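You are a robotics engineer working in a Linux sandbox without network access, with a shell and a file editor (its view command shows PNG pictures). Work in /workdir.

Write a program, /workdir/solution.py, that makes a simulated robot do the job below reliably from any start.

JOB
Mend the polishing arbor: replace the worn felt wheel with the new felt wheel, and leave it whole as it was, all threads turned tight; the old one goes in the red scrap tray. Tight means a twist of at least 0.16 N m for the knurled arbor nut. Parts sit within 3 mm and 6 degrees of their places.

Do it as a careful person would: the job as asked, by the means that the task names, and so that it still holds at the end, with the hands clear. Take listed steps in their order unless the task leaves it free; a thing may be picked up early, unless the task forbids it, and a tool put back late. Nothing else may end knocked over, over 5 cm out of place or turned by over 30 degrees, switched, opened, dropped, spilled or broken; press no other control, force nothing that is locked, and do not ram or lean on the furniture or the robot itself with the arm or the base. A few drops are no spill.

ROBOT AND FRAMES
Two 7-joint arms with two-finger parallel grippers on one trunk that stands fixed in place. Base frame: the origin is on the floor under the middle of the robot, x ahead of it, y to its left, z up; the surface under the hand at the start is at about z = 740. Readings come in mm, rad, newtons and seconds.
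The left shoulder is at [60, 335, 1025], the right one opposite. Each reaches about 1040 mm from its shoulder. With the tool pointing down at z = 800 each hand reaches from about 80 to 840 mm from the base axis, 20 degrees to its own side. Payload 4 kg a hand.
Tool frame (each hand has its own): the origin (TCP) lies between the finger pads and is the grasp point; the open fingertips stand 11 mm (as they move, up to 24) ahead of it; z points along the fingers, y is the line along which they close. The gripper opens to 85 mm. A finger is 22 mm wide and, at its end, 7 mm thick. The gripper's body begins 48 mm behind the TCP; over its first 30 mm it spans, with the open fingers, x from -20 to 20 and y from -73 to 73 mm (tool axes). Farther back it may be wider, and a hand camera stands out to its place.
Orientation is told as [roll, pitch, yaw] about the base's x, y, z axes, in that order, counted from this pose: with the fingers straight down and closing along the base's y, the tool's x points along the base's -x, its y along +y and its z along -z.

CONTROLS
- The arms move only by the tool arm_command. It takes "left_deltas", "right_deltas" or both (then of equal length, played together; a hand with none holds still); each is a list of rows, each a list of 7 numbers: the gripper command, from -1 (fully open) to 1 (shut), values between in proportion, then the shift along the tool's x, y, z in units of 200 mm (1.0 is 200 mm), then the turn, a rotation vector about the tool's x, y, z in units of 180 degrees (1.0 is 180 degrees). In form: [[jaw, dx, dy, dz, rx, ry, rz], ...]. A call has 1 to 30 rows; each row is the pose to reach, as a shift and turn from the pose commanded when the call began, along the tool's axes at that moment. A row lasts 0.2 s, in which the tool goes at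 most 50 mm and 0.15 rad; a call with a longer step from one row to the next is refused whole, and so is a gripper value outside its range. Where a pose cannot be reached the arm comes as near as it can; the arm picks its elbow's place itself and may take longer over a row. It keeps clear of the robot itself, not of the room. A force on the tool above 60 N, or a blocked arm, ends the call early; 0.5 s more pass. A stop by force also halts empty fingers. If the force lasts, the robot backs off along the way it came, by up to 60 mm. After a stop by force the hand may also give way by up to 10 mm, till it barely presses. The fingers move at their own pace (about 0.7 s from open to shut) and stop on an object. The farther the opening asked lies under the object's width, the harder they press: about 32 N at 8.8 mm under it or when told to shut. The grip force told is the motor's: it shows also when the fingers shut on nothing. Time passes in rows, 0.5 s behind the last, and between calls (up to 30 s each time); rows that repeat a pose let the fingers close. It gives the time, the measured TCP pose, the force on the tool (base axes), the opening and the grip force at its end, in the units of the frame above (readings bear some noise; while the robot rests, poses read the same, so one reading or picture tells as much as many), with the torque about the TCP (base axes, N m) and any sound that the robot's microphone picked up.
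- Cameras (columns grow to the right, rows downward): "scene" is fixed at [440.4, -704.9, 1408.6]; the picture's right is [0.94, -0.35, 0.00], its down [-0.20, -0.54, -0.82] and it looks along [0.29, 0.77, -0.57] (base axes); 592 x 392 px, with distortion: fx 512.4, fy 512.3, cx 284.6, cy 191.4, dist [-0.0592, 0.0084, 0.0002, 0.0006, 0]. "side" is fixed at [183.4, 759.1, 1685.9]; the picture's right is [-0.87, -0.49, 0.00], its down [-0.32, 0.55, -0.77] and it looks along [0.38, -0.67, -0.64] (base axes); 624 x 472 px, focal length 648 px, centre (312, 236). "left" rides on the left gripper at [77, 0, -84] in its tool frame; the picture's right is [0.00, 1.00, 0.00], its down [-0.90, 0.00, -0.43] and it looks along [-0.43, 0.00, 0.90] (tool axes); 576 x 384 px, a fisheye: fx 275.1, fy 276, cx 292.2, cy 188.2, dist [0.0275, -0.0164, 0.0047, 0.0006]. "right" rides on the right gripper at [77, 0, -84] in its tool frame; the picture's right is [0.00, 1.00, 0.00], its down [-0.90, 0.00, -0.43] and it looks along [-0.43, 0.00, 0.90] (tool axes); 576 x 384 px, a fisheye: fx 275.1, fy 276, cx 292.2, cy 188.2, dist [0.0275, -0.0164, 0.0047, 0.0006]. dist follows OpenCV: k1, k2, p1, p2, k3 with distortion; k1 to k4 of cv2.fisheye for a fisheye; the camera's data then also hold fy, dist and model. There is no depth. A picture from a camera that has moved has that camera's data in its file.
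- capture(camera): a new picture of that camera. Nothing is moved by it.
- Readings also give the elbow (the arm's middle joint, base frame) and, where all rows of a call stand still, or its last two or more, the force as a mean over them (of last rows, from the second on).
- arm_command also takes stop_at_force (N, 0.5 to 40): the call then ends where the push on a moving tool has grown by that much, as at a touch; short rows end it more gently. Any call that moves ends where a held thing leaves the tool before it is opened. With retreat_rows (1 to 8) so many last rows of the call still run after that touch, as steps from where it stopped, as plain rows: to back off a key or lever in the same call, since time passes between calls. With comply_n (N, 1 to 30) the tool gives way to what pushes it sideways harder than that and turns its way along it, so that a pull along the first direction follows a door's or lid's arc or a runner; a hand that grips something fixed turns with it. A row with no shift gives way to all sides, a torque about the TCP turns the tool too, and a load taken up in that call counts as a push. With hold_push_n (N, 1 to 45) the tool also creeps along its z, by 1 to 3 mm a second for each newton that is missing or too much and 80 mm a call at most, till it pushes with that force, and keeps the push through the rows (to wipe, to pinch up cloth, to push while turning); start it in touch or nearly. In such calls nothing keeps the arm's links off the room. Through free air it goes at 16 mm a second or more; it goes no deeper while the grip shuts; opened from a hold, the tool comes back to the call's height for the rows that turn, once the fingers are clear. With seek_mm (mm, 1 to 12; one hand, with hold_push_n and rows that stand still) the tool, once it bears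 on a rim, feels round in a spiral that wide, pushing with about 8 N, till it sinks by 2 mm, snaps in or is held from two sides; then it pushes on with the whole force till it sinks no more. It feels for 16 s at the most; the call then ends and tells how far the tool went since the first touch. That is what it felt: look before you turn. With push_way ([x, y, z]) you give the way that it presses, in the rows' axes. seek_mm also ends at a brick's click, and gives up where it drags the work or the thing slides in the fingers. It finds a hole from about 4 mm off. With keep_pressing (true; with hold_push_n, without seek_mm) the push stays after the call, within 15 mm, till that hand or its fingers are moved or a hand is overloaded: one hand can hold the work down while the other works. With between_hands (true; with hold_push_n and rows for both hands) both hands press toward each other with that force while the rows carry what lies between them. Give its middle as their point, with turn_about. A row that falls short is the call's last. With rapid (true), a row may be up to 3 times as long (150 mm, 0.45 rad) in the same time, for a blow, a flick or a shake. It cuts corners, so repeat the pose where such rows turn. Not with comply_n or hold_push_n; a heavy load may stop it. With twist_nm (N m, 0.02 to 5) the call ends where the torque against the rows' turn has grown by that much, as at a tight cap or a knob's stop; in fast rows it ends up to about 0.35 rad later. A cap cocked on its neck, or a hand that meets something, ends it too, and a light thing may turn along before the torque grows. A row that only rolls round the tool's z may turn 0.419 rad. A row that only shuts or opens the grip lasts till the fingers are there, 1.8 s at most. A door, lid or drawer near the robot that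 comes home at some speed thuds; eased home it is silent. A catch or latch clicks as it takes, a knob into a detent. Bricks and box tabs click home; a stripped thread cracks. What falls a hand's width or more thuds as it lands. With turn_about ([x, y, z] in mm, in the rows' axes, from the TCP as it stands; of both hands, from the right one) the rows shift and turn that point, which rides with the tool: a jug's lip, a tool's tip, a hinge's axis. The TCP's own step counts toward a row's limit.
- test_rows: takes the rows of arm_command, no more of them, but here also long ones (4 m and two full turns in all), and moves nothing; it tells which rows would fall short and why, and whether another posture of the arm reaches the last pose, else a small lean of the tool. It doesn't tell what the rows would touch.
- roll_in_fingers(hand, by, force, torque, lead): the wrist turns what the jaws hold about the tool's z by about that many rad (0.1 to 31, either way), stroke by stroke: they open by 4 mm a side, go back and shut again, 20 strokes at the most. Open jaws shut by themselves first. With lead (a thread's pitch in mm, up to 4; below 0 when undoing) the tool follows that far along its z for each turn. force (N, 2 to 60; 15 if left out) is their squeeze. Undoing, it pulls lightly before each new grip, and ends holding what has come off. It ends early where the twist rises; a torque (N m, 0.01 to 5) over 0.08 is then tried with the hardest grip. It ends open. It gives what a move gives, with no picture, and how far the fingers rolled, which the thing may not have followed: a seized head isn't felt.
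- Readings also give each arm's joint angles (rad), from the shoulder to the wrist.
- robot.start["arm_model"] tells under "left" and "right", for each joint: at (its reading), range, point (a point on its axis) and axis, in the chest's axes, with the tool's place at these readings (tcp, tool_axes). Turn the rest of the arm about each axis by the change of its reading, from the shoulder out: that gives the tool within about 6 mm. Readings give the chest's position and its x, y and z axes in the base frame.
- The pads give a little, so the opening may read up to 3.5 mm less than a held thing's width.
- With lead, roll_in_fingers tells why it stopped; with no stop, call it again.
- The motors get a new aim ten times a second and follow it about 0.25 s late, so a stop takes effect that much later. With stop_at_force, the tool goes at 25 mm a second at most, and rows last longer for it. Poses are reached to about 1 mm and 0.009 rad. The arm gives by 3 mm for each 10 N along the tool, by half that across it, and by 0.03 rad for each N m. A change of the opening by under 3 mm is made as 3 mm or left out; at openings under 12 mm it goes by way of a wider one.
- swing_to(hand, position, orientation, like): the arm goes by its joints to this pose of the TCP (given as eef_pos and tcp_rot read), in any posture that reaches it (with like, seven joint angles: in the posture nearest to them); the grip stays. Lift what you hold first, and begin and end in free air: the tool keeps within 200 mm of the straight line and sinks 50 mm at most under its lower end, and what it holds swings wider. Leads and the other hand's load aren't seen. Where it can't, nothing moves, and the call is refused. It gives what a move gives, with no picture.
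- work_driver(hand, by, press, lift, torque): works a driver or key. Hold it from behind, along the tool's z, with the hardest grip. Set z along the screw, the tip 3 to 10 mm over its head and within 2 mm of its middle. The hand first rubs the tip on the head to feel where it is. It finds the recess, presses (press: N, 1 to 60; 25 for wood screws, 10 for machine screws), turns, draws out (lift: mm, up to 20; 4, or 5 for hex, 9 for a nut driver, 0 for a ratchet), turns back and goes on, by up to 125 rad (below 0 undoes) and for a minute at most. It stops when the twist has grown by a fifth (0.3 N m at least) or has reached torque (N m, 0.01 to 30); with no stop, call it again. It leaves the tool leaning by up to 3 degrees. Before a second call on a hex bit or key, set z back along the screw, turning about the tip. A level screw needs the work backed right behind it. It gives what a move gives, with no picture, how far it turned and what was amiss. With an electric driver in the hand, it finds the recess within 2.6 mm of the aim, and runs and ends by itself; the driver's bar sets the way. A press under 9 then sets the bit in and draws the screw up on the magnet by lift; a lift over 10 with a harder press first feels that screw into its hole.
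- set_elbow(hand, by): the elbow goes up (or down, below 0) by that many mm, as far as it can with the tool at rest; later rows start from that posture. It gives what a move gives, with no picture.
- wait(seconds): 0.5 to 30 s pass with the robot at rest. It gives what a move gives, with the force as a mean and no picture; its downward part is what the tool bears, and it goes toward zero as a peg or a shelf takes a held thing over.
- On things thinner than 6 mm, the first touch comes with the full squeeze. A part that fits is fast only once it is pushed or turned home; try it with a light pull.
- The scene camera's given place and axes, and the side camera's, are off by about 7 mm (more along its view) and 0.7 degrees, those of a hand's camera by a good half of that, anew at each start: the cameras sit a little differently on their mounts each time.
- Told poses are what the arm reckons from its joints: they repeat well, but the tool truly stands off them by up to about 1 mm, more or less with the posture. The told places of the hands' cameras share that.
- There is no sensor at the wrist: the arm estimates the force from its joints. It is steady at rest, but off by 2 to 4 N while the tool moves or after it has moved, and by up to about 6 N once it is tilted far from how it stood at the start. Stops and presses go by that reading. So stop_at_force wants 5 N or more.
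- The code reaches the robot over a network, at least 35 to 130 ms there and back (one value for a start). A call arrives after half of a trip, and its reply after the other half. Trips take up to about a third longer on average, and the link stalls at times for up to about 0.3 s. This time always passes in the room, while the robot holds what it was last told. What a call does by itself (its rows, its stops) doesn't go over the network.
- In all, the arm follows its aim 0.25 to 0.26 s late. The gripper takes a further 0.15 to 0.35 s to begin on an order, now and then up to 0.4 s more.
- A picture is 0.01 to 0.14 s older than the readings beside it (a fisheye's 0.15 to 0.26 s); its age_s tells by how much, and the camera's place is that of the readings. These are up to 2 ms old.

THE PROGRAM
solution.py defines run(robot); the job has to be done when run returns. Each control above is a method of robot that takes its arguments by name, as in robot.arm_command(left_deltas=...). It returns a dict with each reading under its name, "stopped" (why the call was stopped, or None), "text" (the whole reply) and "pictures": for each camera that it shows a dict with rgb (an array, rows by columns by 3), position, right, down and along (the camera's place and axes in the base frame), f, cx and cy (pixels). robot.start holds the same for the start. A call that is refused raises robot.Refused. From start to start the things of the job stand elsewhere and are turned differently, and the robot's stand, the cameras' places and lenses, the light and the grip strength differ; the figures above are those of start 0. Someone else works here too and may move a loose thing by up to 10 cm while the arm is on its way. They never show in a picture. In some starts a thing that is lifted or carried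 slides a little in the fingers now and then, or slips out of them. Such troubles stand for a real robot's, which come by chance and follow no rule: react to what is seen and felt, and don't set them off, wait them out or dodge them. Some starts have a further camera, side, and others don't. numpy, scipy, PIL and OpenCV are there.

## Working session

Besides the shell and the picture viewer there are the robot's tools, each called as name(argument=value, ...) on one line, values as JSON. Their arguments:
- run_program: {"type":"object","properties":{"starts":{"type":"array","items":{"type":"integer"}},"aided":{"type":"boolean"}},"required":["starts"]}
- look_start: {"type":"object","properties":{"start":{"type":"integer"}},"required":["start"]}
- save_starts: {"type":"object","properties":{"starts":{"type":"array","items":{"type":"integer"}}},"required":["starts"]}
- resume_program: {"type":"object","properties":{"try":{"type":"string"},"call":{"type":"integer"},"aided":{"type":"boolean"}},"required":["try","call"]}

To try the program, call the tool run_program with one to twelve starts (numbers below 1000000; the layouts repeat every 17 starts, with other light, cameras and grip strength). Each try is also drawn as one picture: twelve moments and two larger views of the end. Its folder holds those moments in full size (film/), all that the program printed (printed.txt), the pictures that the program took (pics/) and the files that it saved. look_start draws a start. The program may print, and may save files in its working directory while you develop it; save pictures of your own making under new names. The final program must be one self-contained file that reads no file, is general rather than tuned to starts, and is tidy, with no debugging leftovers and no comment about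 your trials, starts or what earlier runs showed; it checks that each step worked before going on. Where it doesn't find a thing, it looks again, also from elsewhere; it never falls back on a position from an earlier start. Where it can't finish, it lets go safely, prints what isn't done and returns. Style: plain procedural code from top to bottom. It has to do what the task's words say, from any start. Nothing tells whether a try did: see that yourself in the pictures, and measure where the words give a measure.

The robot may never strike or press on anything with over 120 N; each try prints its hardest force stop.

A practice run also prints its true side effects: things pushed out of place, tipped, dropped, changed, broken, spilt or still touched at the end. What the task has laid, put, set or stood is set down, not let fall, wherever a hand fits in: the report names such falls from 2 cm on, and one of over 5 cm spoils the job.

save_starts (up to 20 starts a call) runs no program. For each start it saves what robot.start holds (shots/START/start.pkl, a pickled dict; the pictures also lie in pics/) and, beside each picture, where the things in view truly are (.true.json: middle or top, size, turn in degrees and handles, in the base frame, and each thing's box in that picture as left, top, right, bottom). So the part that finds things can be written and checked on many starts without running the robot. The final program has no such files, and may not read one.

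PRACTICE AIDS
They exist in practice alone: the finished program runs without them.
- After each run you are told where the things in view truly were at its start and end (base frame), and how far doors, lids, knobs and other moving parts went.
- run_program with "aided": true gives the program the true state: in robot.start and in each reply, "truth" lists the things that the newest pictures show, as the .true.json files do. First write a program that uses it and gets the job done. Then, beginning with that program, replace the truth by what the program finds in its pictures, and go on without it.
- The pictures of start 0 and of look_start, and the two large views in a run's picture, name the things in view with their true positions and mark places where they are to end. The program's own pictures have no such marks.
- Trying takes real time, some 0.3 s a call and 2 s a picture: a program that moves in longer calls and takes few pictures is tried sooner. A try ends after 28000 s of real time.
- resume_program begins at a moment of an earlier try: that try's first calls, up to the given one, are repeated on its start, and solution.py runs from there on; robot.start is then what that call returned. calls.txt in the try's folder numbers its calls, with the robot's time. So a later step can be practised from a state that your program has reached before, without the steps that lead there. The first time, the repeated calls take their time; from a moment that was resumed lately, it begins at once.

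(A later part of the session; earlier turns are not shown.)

run_program(starts=[45,46,47,48,49,50,51,54,56,57,59,60])

```text
start 45: the program ran to its end; ended at 998 s after 357 calls; force stops 0; side effects: none; picture: runs/021_start45/film.png
truly, at the start (base frame, mm): sisal wheel middle [700.0, -150.0, 806.0], turned -90.0 degrees; new felt wheel middle [697.0, -273.0, 747.0], turned -60.0 degrees; cotton wheel middle [700.0, -150.0, 854.0], turned -90.0 degrees; arbor flange middle [700.0, -150.0, 865.0], turned -90.0 degrees; knurled arbor nut middle [700.0, -150.0, 879.0], turned -90.0 degrees; worn felt wheel middle [700.0, -150.0, 830.0], turned -90.0 degrees; red scrap tray top [740.0, 100.0, 744.0], turned -90.0 degrees
truly, at the end (base frame, mm): arbor flange middle [700.0, -150.0, 794.0], turned -90.0 degrees; sisal wheel middle [700.0, -150.0, 806.0], turned -90.0 degrees; arbor spacer middle [700.0, -150.0, 818.0], turned -90.0 degrees; new felt wheel middle [700.0, -150.0, 830.0], turned -60.0 degrees; arbor spacer middle [700.0, -150.0, 842.0], turned -90.0 degrees; cotton wheel middle [700.0, -150.0, 854.0], turned -90.0 degrees; arbor flange middle [700.0, -150.0, 865.0], turned -90.0 degrees; knurled arbor nut middle [700.0, -150.0, 879.0], turned -13.0 degrees; worn felt wheel middle [739.0, 101.0, 751.0], turned -90.0 degrees; red scrap tray top [740.0, 100.0, 744.0], turned -90.0 degrees; steel test ball middle [686.0, 261.0, 752.0], turned -117.0 degrees
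The fingers did not get hold of the spacer.
Looking for the spacer again.
The arbor is mended and the worn wheel is in the scrap tray.

start 46: the program ran to its end; ended at 1017 s after 370 calls; force stops 0; side effects: none; picture: runs/021_start46/film.png
truly, at the start (base frame, mm): sisal wheel middle [650.0, -100.0, 806.0], turned -90.0 degrees; new felt wheel middle [699.0, -232.0, 747.0], turned 46.0 degrees; cotton wheel middle [650.0, -100.0, 854.0], turned -90.0 degrees; arbor flange middle [650.0, -100.0, 865.0], turned -90.0 degrees; knurled arbor nut middle [650.0, -100.0, 879.0], turned -90.0 degrees; worn felt wheel middle [650.0, -100.0, 830.0], turned -90.0 degrees; red scrap tray top [690.0, 150.0, 744.0], turned -90.0 degrees; steel test ball middle [535.0, 274.0, 752.0], turned -62.0 degrees; odds tin middle [535.0, 274.0, 749.0], turned -62.0 degrees; scrap tray middle [690.0, 150.0, 755.0], turned -90.0 degrees
truly, at the end (base frame, mm): arbor flange middle [650.0, -100.0, 794.0], turned -90.0 degrees; sisal wheel middle [650.0, -100.0, 806.0], turned -90.0 degrees; arbor spacer middle [650.0, -100.0, 818.0], turned -90.0 degrees; new felt wheel middle [650.0, -100.0, 830.0], turned 45.0 degrees; arbor spacer middle [650.0, -100.0, 842.0], turned -90.0 degrees; cotton wheel middle [650.0, -100.0, 854.0], turned -90.0 degrees; arbor flange middle [650.0, -100.0, 865.0], turned -84.0 degrees; knurled arbor nut middle [650.0, -100.0, 879.0], turned -12.0 degrees; worn felt wheel middle [690.0, 150.0, 751.0], turned -90.0 degrees; red scrap tray top [690.0, 150.0, 744.0], turned -90.0 degrees; steel test ball middle [535.0, 274.0, 752.0], turned -62.0 degrees; odds tin middle [535.0, 274.0, 749.0], turned -62.0 degrees
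The flange has slipped from the fingers.
The arbor is mended and the worn wheel is in the scrap tray.

start 47: the program ran to its end; ended at 1001 s after 375 calls; force stops 0; side effects: none; picture: runs/021_start47/film.png
truly, at the start (base frame, mm): sisal wheel middle [650.0, 0.0, 806.0], turned -90.0 degrees; new felt wheel middle [511.0, -136.0, 747.0], turned -137.0 degrees; cotton wheel middle [650.0, 0.0, 854.0], turned -90.0 degrees; arbor flange middle [650.0, 0.0, 865.0], turned -90.0 degrees; knurled arbor nut middle [650.0, 0.0, 879.0], turned -90.0 degrees; worn felt wheel middle [650.0, 0.0, 830.0], turned -90.0 degrees; red scrap tray top [690.0, 250.0, 744.0], turned -90.0 degrees; scrap tray middle [690.0, 250.0, 755.0], turned -90.0 degrees
truly, at the end (base frame, mm): arbor flange middle [650.0, 0.0, 794.0], turned -90.0 degrees; sisal wheel middle [650.0, 0.0, 806.0], turned -90.0 degrees; arbor spacer middle [650.0, 0.0, 818.0], turned -90.0 degrees; new felt wheel middle [650.0, 0.0, 830.0], turned -137.0 degrees; arbor spacer middle [650.0, 0.0, 842.0], turned -90.0 degrees; cotton wheel middle [650.0, 0.0, 854.0], turned -67.0 degrees; arbor flange middle [650.0, 0.0, 865.0], turned -85.0 degrees; knurled arbor nut middle [650.0, 0.0, 879.0], turned -13.0 degrees; worn felt wheel middle [689.0, 250.0, 751.0], turned -90.0 degrees; red scrap tray top [690.0, 250.0, 744.0], turned -90.0 degrees
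The right hand halted on its way: the held thing left the tool.
The cotton wheel has slipped from the fingers.
The arbor is mended and the worn wheel is in the scrap tray.

start 48: the program ran to its end; ended at 987 s after 346 calls; force stops 0; side effects: none; picture: runs/021_start48/film.png
truly, at the start (base frame, mm): sisal wheel middle [600.0, -50.0, 806.0], turned -90.0 degrees; new felt wheel middle [615.0, -284.0, 747.0], turned -68.0 degrees; cotton wheel middle [600.0, -50.0, 854.0], turned -90.0 degrees; arbor flange middle [600.0, -50.0, 865.0], turned -90.0 degrees; knurled arbor nut middle [600.0, -50.0, 879.0], turned -90.0 degrees; worn felt wheel middle [600.0, -50.0, 830.0], turned -90.0 degrees; red scrap tray top [640.0, 200.0, 744.0], turned -90.0 degrees; scrap tray middle [640.0, 200.0, 755.0], turned -90.0 degrees
truly, at the end (base frame, mm): arbor flange middle [600.0, -50.0, 794.0], turned -90.0 degrees; sisal wheel middle [600.0, -50.0, 806.0], turned -90.0 degrees; arbor spacer middle [600.0, -50.0, 818.0], turned -90.0 degrees; new felt wheel middle [600.0, -50.0, 830.0], turned -68.0 degrees; arbor spacer middle [600.0, -50.0, 842.0], turned -107.0 degrees; cotton wheel middle [600.0, -50.0, 854.0], turned -90.0 degrees; arbor flange middle [600.0, -50.0, 865.0], turned -90.0 degrees; knurled arbor nut middle [600.0, -50.0, 879.0], turned -12.0 degrees; worn felt wheel middle [639.0, 199.0, 751.0], turned -90.0 degrees; red scrap tray top [640.0, 200.0, 744.0], turned -90.0 degrees; steel test ball middle [680.0, 341.0, 752.0], turned -83.0 degrees; odds tin middle [680.0, 341.0, 749.0], turned -83.0 degrees; scrap tray middle [640.0, 200.0, 755.0], turned -90.0 degrees
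The arbor is mended and the worn wheel is in the scrap tray.

start 49: the program ran to its end; ended at 1010 s after 367 calls; force stops 0; side effects: none; picture: runs/021_start49/film.png
truly, at the start (base frame, mm): sisal wheel middle [700.0, -50.0, 806.0], turned -90.0 degrees; new felt wheel middle [678.0, -196.0, 747.0], turned 62.0 degrees; cotton wheel middle [700.0, -50.0, 854.0], turned -90.0 degrees; arbor flange middle [700.0, -50.0, 865.0], turned -90.0 degrees; knurled arbor nut middle [700.0, -50.0, 879.0], turned -90.0 degrees; worn felt wheel middle [700.0, -50.0, 830.0], turned -90.0 degrees; red scrap tray top [740.0, 200.0, 744.0], turned -90.0 degrees
truly, at the end (base frame, mm): arbor flange middle [700.0, -50.0, 794.0], turned -90.0 degrees; sisal wheel middle [700.0, -50.0, 806.0], turned -90.0 degrees; arbor spacer middle [700.0, -50.0, 818.0], turned -90.0 degrees; new felt wheel middle [700.0, -50.0, 830.0], turned 61.0 degrees; arbor spacer middle [700.0, -50.0, 842.0], turned -89.0 degrees; cotton wheel middle [700.0, -50.0, 854.0], turned -90.0 degrees; arbor flange middle [700.0, -50.0, 865.0], turned -94.0 degrees; knurled arbor nut middle [700.0, -50.0, 879.0], turned 7.0 degrees; worn felt wheel middle [740.0, 200.0, 751.0], turned -90.0 degrees; red scrap tray top [740.0, 200.0, 744.0], turned -90.0 degrees
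The right hand halted on its way: the held thing left the tool.
The nut has slipped from the fingers.
The fingers did not get hold of the flange.
Looking for the flange again.
The arbor is mended and the worn wheel is in the scrap tray.

start 50: the program ran to its end; ended at 994 s after 344 calls; force stops 0; side effects: none; picture: runs/021_start50/film.png
truly, at the start (base frame, mm): sisal wheel middle [550.0, -100.0, 806.0], turned -90.0 degrees; new felt wheel middle [462.0, -287.0, 747.0], turned 137.0 degrees; cotton wheel middle [550.0, -100.0, 854.0], turned -90.0 degrees; arbor flange middle [550.0, -100.0, 865.0], turned -90.0 degrees; knurled arbor nut middle [550.0, -100.0, 879.0], turned -90.0 degrees; worn felt wheel middle [550.0, -100.0, 830.0], turned -90.0 degrees; red scrap tray top [590.0, 150.0, 744.0], turned -90.0 degrees; scrap tray middle [590.0, 150.0, 755.0], turned -90.0 degrees; steel test ball middle [542.0, 269.0, 752.0], turned -81.0 degrees; odds tin middle [542.0, 269.0, 749.0], turned -81.0 degrees
truly, at the end (base frame, mm): arbor flange middle [550.0, -100.0, 794.0], turned -90.0 degrees; sisal wheel middle [550.0, -100.0, 806.0], turned -90.0 degrees; arbor spacer middle [550.0, -100.0, 818.0], turned -90.0 degrees; new felt wheel middle [550.0, -100.0, 830.0], turned 137.0 degrees; arbor spacer middle [550.0, -100.0, 842.0], turned -91.0 degrees; cotton wheel middle [550.0, -100.0, 854.0], turned -91.0 degrees; arbor flange middle [550.0, -100.0, 865.0], turned -90.0 degrees; knurled arbor nut middle [550.0, -100.0, 879.0], turned -13.0 degrees; worn felt wheel middle [589.0, 149.0, 751.0], turned -90.0 degrees; red scrap tray top [590.0, 150.0, 744.0], turned -90.0 degrees; steel test ball middle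 [542.0, 269.0, 752.0], turned -81.0 degrees; odds tin middle [542.0, 269.0, 749.0], turned -81.0 degrees; scrap tray middle [590.0, 150.0, 755.0], turned -90.0 degrees
The arbor is mended and the worn wheel is in the scrap tray.

start 51: the program ran to its end; ended at 1001 s after 368 calls; force stops 0; side effects: none; picture: runs/021_start51/film.png
truly, at the start (base frame, mm): sisal wheel middle [700.0, -100.0, 806.0], turned -90.0 degrees; new felt wheel middle [775.0, -41.0, 747.0], turned 0.0 degrees; cotton wheel middle [700.0, -100.0, 854.0], turned -90.0 degrees; arbor flange middle [700.0, -100.0, 865.0], turned -90.0 degrees; knurled arbor nut middle [700.0, -100.0, 879.0], turned -90.0 degrees; worn felt wheel middle [700.0, -100.0, 830.0], turned -90.0 degrees; red scrap tray top [740.0, 150.0, 744.0], turned -90.0 degrees; steel test ball middle [566.0, 155.0, 752.0], turned -116.0 degrees; odds tin middle [566.0, 155.0, 749.0], turned -116.0 degrees; scrap tray middle [740.0, 150.0, 755.0], turned -90.0 degrees
truly, at the end (base frame, mm): arbor flange middle [700.0, -100.0, 794.0], turned -90.0 degrees; sisal wheel middle [700.0, -100.0, 806.0], turned -90.0 degrees; arbor spacer middle [700.0, -100.0, 818.0], turned -90.0 degrees; new felt wheel middle [700.0, -100.0, 830.0], turned 0.0 degrees; arbor spacer middle [700.0, -100.0, 842.0], turned -90.0 degrees; cotton wheel middle [700.0, -100.0, 854.0], turned -90.0 degrees; arbor flange middle [700.0, -100.0, 865.0], turned -87.0 degrees; knurled arbor nut middle [700.0, -100.0, 879.0], turned -1.0 degrees; worn felt wheel middle [737.0, 149.0, 751.0], turned -90.0 degrees; red scrap tray top [740.0, 150.0, 744.0], turned -90.0 degrees; steel test ball middle [566.0, 155.0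, 752.0], turned -116.0 degrees; odds tin middle [566.0, 155.0, 749.0], turned -116.0 degrees
The fingers did not get hold of the flange.
Looking for the flange again.
The arbor is mended and the worn wheel is in the scrap tray.

start 54: the program ran to its end; ended at 1069 s after 399 calls; force stops 0; side effects: none; picture: runs/021_start54/film.png
truly, at the start (base frame, mm): sisal wheel middle [700.0, -100.0, 806.0], turned -90.0 degrees; new felt wheel middle [786.0, -7.0, 747.0], turned -69.0 degrees; cotton wheel middle [700.0, -100.0, 854.0], turned -90.0 degrees; arbor flange middle [700.0, -100.0, 865.0], turned -90.0 degrees; knurled arbor nut middle [700.0, -100.0, 879.0], turned -90.0 degrees; worn felt wheel middle [700.0, -100.0, 830.0], turned -90.0 degrees; red scrap tray top [740.0, 150.0, 744.0], turned -90.0 degrees; steel test ball middle [599.0, 316.0, 752.0], turned -120.0 degrees; odds tin middle [599.0, 316.0, 749.0], turned -120.0 degrees
truly, at the end (base frame, mm): arbor flange middle [700.0, -100.0, 794.0], turned -90.0 degrees; sisal wheel middle [700.0, -100.0, 806.0], turned -90.0 degrees; arbor spacer middle [700.0, -100.0, 818.0], turned -90.0 degrees; new felt wheel middle [700.0, -100.0, 830.0], turned -69.0 degrees; arbor spacer middle [700.0, -100.0, 842.0], turned -90.0 degrees; cotton wheel middle [700.0, -100.0, 854.0], turned -90.0 degrees; arbor flange middle [700.0, -100.0, 865.0], turned -90.0 degrees; knurled arbor nut middle [700.0, -100.0, 879.0], turned -13.0 degrees; worn felt wheel middle [738.0, 150.0, 751.0], turned -89.0 degrees; red scrap tray top [740.0, 150.0, 744.0], turned -90.0 degrees; steel test ball middle [599.0, 316.0, 752.0], turned -120.0 degrees; odds tin middle [599.0,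 316.0, 749.0], turned -120.0 degrees
Setting the new wheel down to take it afresh.
The arbor is mended and the worn wheel is in the scrap tray.

start 56: the program ran to its end; ended at 967 s after 348 calls; force stops 0; side effects: none; picture: runs/021_start56/film.png
truly, at the start (base frame, mm): sisal wheel middle [550.0, 0.0, 806.0], turned -90.0 degrees; new felt wheel middle [428.0, -193.0, 747.0], turned 44.0 degrees; cotton wheel middle [550.0, 0.0, 854.0], turned -90.0 degrees; arbor flange middle [550.0, 0.0, 865.0], turned -90.0 degrees; knurled arbor nut middle [550.0, 0.0, 879.0], turned -90.0 degrees; worn felt wheel middle [550.0, 0.0, 830.0], turned -90.0 degrees; red scrap tray top [590.0, 250.0, 744.0], turned -90.0 degrees; scrap tray middle [590.0, 250.0, 755.0], turned -90.0 degrees
truly, at the end (base frame, mm): arbor flange middle [550.0, 0.0, 794.0], turned -90.0 degrees; sisal wheel middle [550.0, 0.0, 806.0], turned -90.0 degrees; arbor spacer middle [550.0, 0.0, 818.0], turned -90.0 degrees; new felt wheel middle [550.0, 0.0, 830.0], turned 44.0 degrees; arbor spacer middle [550.0, 0.0, 842.0], turned -93.0 degrees; cotton wheel middle [550.0, 0.0, 854.0], turned -90.0 degrees; arbor flange middle [550.0, 0.0, 865.0], turned -90.0 degrees; knurled arbor nut middle [550.0, 0.0, 879.0], turned -88.0 degrees; worn felt wheel middle [591.0, 250.0, 751.0], turned -90.0 degrees; red scrap tray top [590.0, 250.0, 744.0], turned -90.0 degrees; scrap tray middle [590.0, 250.0, 755.0], turned -90.0 degrees; steel test ball middle [634.0, 378.0, 752.0], turned -102.0 degrees; odds tin middle [634.0, 378.0, 749.0], turned -102.0 degrees
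The arbor is mended and the worn wheel is in the scrap tray.

start 57: the program ran to its end; ended at 1006 s after 364 calls; force stops 0; side effects: none; picture: runs/021_start57/film.png
truly, at the start (base frame, mm): sisal wheel middle [650.0, -150.0, 806.0], turned -90.0 degrees; new felt wheel middle [616.0, -353.0, 747.0], turned 32.0 degrees; cotton wheel middle [650.0, -150.0, 854.0], turned -90.0 degrees; arbor flange middle [650.0, -150.0, 865.0], turned -90.0 degrees; knurled arbor nut middle [650.0, -150.0, 879.0], turned -90.0 degrees; worn felt wheel middle [650.0, -150.0, 830.0], turned -90.0 degrees; red scrap tray top [690.0, 100.0, 744.0], turned -90.0 degrees
truly, at the end (base frame, mm): arbor flange middle [650.0, -150.0, 794.0], turned -90.0 degrees; sisal wheel middle [650.0, -150.0, 806.0], turned -90.0 degrees; arbor spacer middle [650.0, -150.0, 818.0], turned -90.0 degrees; new felt wheel middle [650.0, -150.0, 830.0], turned 33.0 degrees; arbor spacer middle [650.0, -150.0, 842.0], turned -90.0 degrees; cotton wheel middle [650.0, -150.0, 854.0], turned -90.0 degrees; arbor flange middle [650.0, -150.0, 865.0], turned -93.0 degrees; knurled arbor nut middle [650.0, -150.0, 879.0], turned -13.0 degrees; worn felt wheel middle [690.0, 101.0, 751.0], turned -90.0 degrees; red scrap tray top [690.0, 100.0, 744.0], turned -90.0 degrees; steel test ball middle [574.0, 235.0, 752.0], turned -63.0 degrees; odds tin middle [574.0, 235.0, 749.0], turned -63.0 degrees
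The right hand halted on its way: the held thing left the tool.
The flange has slipped from the fingers.
The arbor is mended and the worn wheel is in the scrap tray.

start 59: the program ran to its end; ended at 1049 s after 383 calls; force stops 0; side effects: none; picture: runs/021_start59/film.png
truly, at the start (base frame, mm): sisal wheel middle [700.0, -150.0, 806.0], turned -90.0 degrees; new felt wheel middle [573.0, -196.0, 747.0], turned 67.0 degrees; cotton wheel middle [700.0, -150.0, 854.0], turned -90.0 degrees; arbor flange middle [700.0, -150.0, 865.0], turned -90.0 degrees; knurled arbor nut middle [700.0, -150.0, 879.0], turned -90.0 degrees; worn felt wheel middle [700.0, -150.0, 830.0], turned -90.0 degrees; red scrap tray top [740.0, 100.0, 744.0], turned -90.0 degrees; steel test ball middle [581.0, 252.0, 752.0], turned -78.0 degrees; odds tin middle [581.0, 252.0, 749.0], turned -78.0 degrees
truly, at the end (base frame, mm): arbor flange middle [700.0, -150.0, 794.0], turned -90.0 degrees; sisal wheel middle [700.0, -150.0, 806.0], turned -90.0 degrees; arbor spacer middle [700.0, -150.0, 818.0], turned -90.0 degrees; new felt wheel middle [700.0, -150.0, 830.0], turned 68.0 degrees; arbor spacer middle [700.0, -150.0, 842.0], turned -90.0 degrees; cotton wheel middle [700.0, -150.0, 854.0], turned -66.0 degrees; arbor flange middle [700.0, -150.0, 865.0], turned -84.0 degrees; knurled arbor nut middle [700.0, -150.0, 879.0], turned -15.0 degrees; worn felt wheel middle [739.0, 100.0, 751.0], turned -90.0 degrees; red scrap tray top [740.0, 100.0, 744.0], turned -90.0 degrees; steel test ball middle [581.0, 252.0, 752.0], turned -78.0 degrees; odds tin middle [581.0, 252.0, 749.0], turned -78.0 degrees
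The right hand halted on its way: the held thing left the tool.
The cotton wheel has slipped from the fingers.
The fingers did not get hold of the flange.
Looking for the flange again.
The arbor is mended and the worn wheel is in the scrap tray.

start 60: the program ran to its end; ended at 1072 s after 391 calls; force stops 0; side effects: none; picture: runs/021_start60/film.png
truly, at the start (base frame, mm): sisal wheel middle [650.0, -100.0, 806.0], turned -90.0 degrees; new felt wheel middle [523.0, -76.0, 747.0], turned -158.0 degrees; cotton wheel middle [650.0, -100.0, 854.0], turned -90.0 degrees; arbor flange middle [650.0, -100.0, 865.0], turned -90.0 degrees; knurled arbor nut middle [650.0, -100.0, 879.0], turned -90.0 degrees; worn felt wheel middle [650.0, -100.0, 830.0], turned -90.0 degrees; red scrap tray top [690.0, 150.0, 744.0], turned -90.0 degrees; steel test ball middle [524.0, 260.0, 752.0], turned -76.0 degrees; odds tin middle [524.0, 260.0, 749.0], turned -76.0 degrees; scrap tray middle [690.0, 150.0, 755.0], turned -90.0 degrees
truly, at the end (base frame, mm): arbor flange middle [650.0, -100.0, 794.0], turned -90.0 degrees; sisal wheel middle [650.0, -100.0, 806.0], turned -90.0 degrees; arbor spacer middle [650.0, -100.0, 818.0], turned -90.0 degrees; new felt wheel middle [650.0, -100.0, 830.0], turned -158.0 degrees; arbor spacer middle [650.0, -100.0, 842.0], turned -90.0 degrees; cotton wheel middle [650.0, -100.0, 854.0], turned -90.0 degrees; arbor flange middle [650.0, -100.0, 865.0], turned -93.0 degrees; knurled arbor nut middle [650.0, -100.0, 879.0], turned -15.0 degrees; worn felt wheel middle [690.0, 150.0, 751.0], turned -98.0 degrees; red scrap tray top [690.0, 150.0, 744.0], turned -90.0 degrees; steel test ball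 middle [524.0, 260.0, 752.0], turned -76.0 degrees; odds tin middle [524.0, 260.0, 749.0], turned -76.0 degrees
The right hand halted on its way: the held thing left the tool.
The flange has slipped from the fingers.
The worn wheel has slipped from the fingers.
Setting the spacer down to take it afresh.
The arbor is mended and the worn wheel is in the scrap tray.
```

```bash
cd /workdir; md5sum solution.py; grep -n "^import\|^from" solution.py; grep -n "#" solution.py | grep -v "# ----" | cut -c1-150; for d in runs/021_*; do echo "$(basename $d): slips $(grep -c slipped $d/printed.txt) missed $(grep -c 'not get hold' $d/printed.txt) regrip $(grep -c afresh $d/printed.txt) met $(grep -c 'met something\|force' $d/printed.txt) done $(grep -c 'is mended' $d/printed.txt)"; done
```

```text
5e2ddb22c975f0ca8bda93e19ec4c39d  solution.py
3:import cv2
4:import numpy as np
5:from scipy.optimize import least_squares
6:from scipy.spatial.transform import Rotation
15:TRAVEL = TABLE + 185            # with the TCP this high, what it holds passes over the arbor
16:OVERVIEW = TABLE + 320          # with the TCP this high, the hand passes over the leaflet
19:TWIST = 0.32                    # aimed at: twice what counts as tight, as the reading is rough
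21:KNURL = 11.5                    # the thickness of the nut without the collar on its underside
22:GUARD = 14.0                    # a push of this much means that the hand has met something
23:GIVE = 0.3                      # the arm gives by this many mm for each newton along the tool
26:# Width, thickness, the radii of the top face's rim and bore, the height of the middle on the arbor,
27:# and the ranges of red over green and of blue over green in the part's colour.
36:# What stays on the arbor. Radius, foot and top of the spindle, the lower spacer and the sisal wheel;
37:# length, width and top of the bearing block and the base plate.
44:ARM_REACH = 731.0               # shoulder to wrist
45:HAND_LENGTH = 310.0             # wrist to TCP
47:TIP_GAP = 2.0                   # the fingertips stay this far above what a part lies on
48:LEANS = (-0.66, 0.91)           # the hand can lean this far by the table: a quarter turn in all
49:ROLLING_YAW = 1.2               # with this yaw it leans sideways to its arm
50:POSTURE = [-0.3, 0.3, -0.9, 1.4, 0.25, 1.6, 2.5]      # joint angles that are far from their limits
55:CELL = 2.0                      # the map of the bench
61:# Where a hand looks from for a thing: ahead of and left of where it is thought to be, and how high.
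356:# A hand's angles are [roll, lean, yaw], as tcp_rot reads, with the yaw counted on past half a turn.
021_start45: slips 0 missed 1 regrip 0 met 0 done 1
021_start46: slips 1 missed 0 regrip 0 met 0 done 1
021_start47: slips 1 missed 0 regrip 0 met 0 done 1
021_start48: slips 0 missed 0 regrip 0 met 0 done 1
021_start49: slips 1 missed 1 regrip 0 met 0 done 1
021_start50: slips 0 missed 0 regrip 0 met 0 done 1
021_start51: slips 0 missed 1 regrip 0 met 0 done 1
021_start54: slips 0 missed 0 regrip 1 met 0 done 1
021_start56: slips 0 missed 0 regrip 0 met 0 done 1
021_start57: slips 1 missed 0 regrip 0 met 0 done 1
021_start59: slips 1 missed 1 regrip 0 met 0 done 1
021_start60: slips 2 missed 0 regrip 1 met 0 done 1
```

View /workdir/runs/021_start60/film.png

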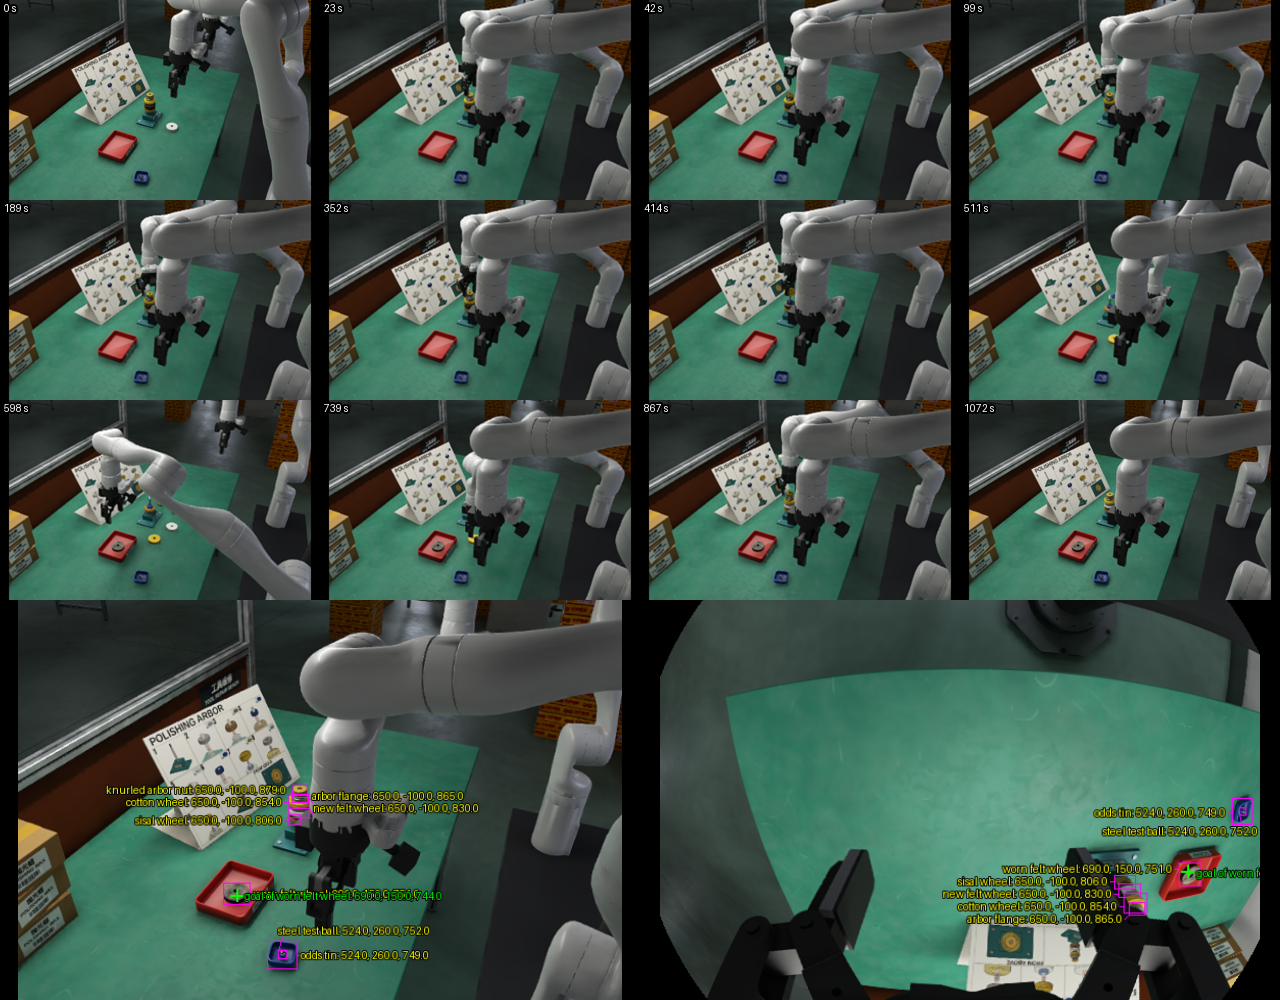

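```bash
cd /workdir && md5sum solution.py && python3 -c "import ast;ast.parse(open('solution.py').read());print('parses')" && wc -l solution.py && grep -nE "open\(|truth|pickle|imwrite|imread|np\.load|np\.save" solution.py; ls runs | tail -14; for d in runs/021_start*; do echo "== $d"; tail -n 12 $d/printed.txt; done
```

```text
5e2ddb22c975f0ca8bda93e19ec4c39d  solution.py
parses
1307 solution.py
020_start14
020_start16
021_start45
021_start46
021_start47
021_start48
021_start49
021_start50
021_start51
021_start54
021_start56
021_start57
021_start59
021_start60
== runs/021_start45
The fingers did not get hold of the spacer.
Looking for the spacer again.
The arbor is mended and the worn wheel is in the scrap tray.
== runs/021_start46
The flange has slipped from the fingers.
The arbor is mended and the worn wheel is in the scrap tray.
== runs/021_start47
The right hand halted on its way: the held thing left the tool.
The cotton wheel has slipped from the fingers.
The arbor is mended and the worn wheel is in the scrap tray.
== runs/021_start48
The arbor is mended and the worn wheel is in the scrap tray.
== runs/021_start49
The right hand halted on its way: the held thing left the tool.
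The nut has slipped from the fingers.
The fingers did not get hold of the flange.
Looking for the flange again.
The arbor is mended and the worn wheel is in the scrap tray.
== runs/021_start50
The arbor is mended and the worn wheel is in the scrap tray.
== runs/021_start51
The fingers did not get hold of the flange.
Looking for the flange again.
The arbor is mended and the worn wheel is in the scrap tray.
== runs/021_start54
Setting the new wheel down to take it afresh.
The arbor is mended and the worn wheel is in the scrap tray.
== runs/021_start56
The arbor is mended and the worn wheel is in the scrap tray.
== runs/021_start57
The right hand halted on its way: the held thing left the tool.
The flange has slipped from the fingers.
The arbor is mended and the worn wheel is in the scrap tray.
== runs/021_start59
The right hand halted on its way: the held thing left the tool.
The cotton wheel has slipped from the fingers.
The fingers did not get hold of the flange.
Looking for the flange again.
The arbor is mended and the worn wheel is in the scrap tray.
== runs/021_start60
The right hand halted on its way: the held thing left the tool.
The flange has slipped from the fingers.
The worn wheel has slipped from the fingers.
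Setting the spacer down to take it afresh.
The arbor is mended and the worn wheel is in the scrap tray.
```

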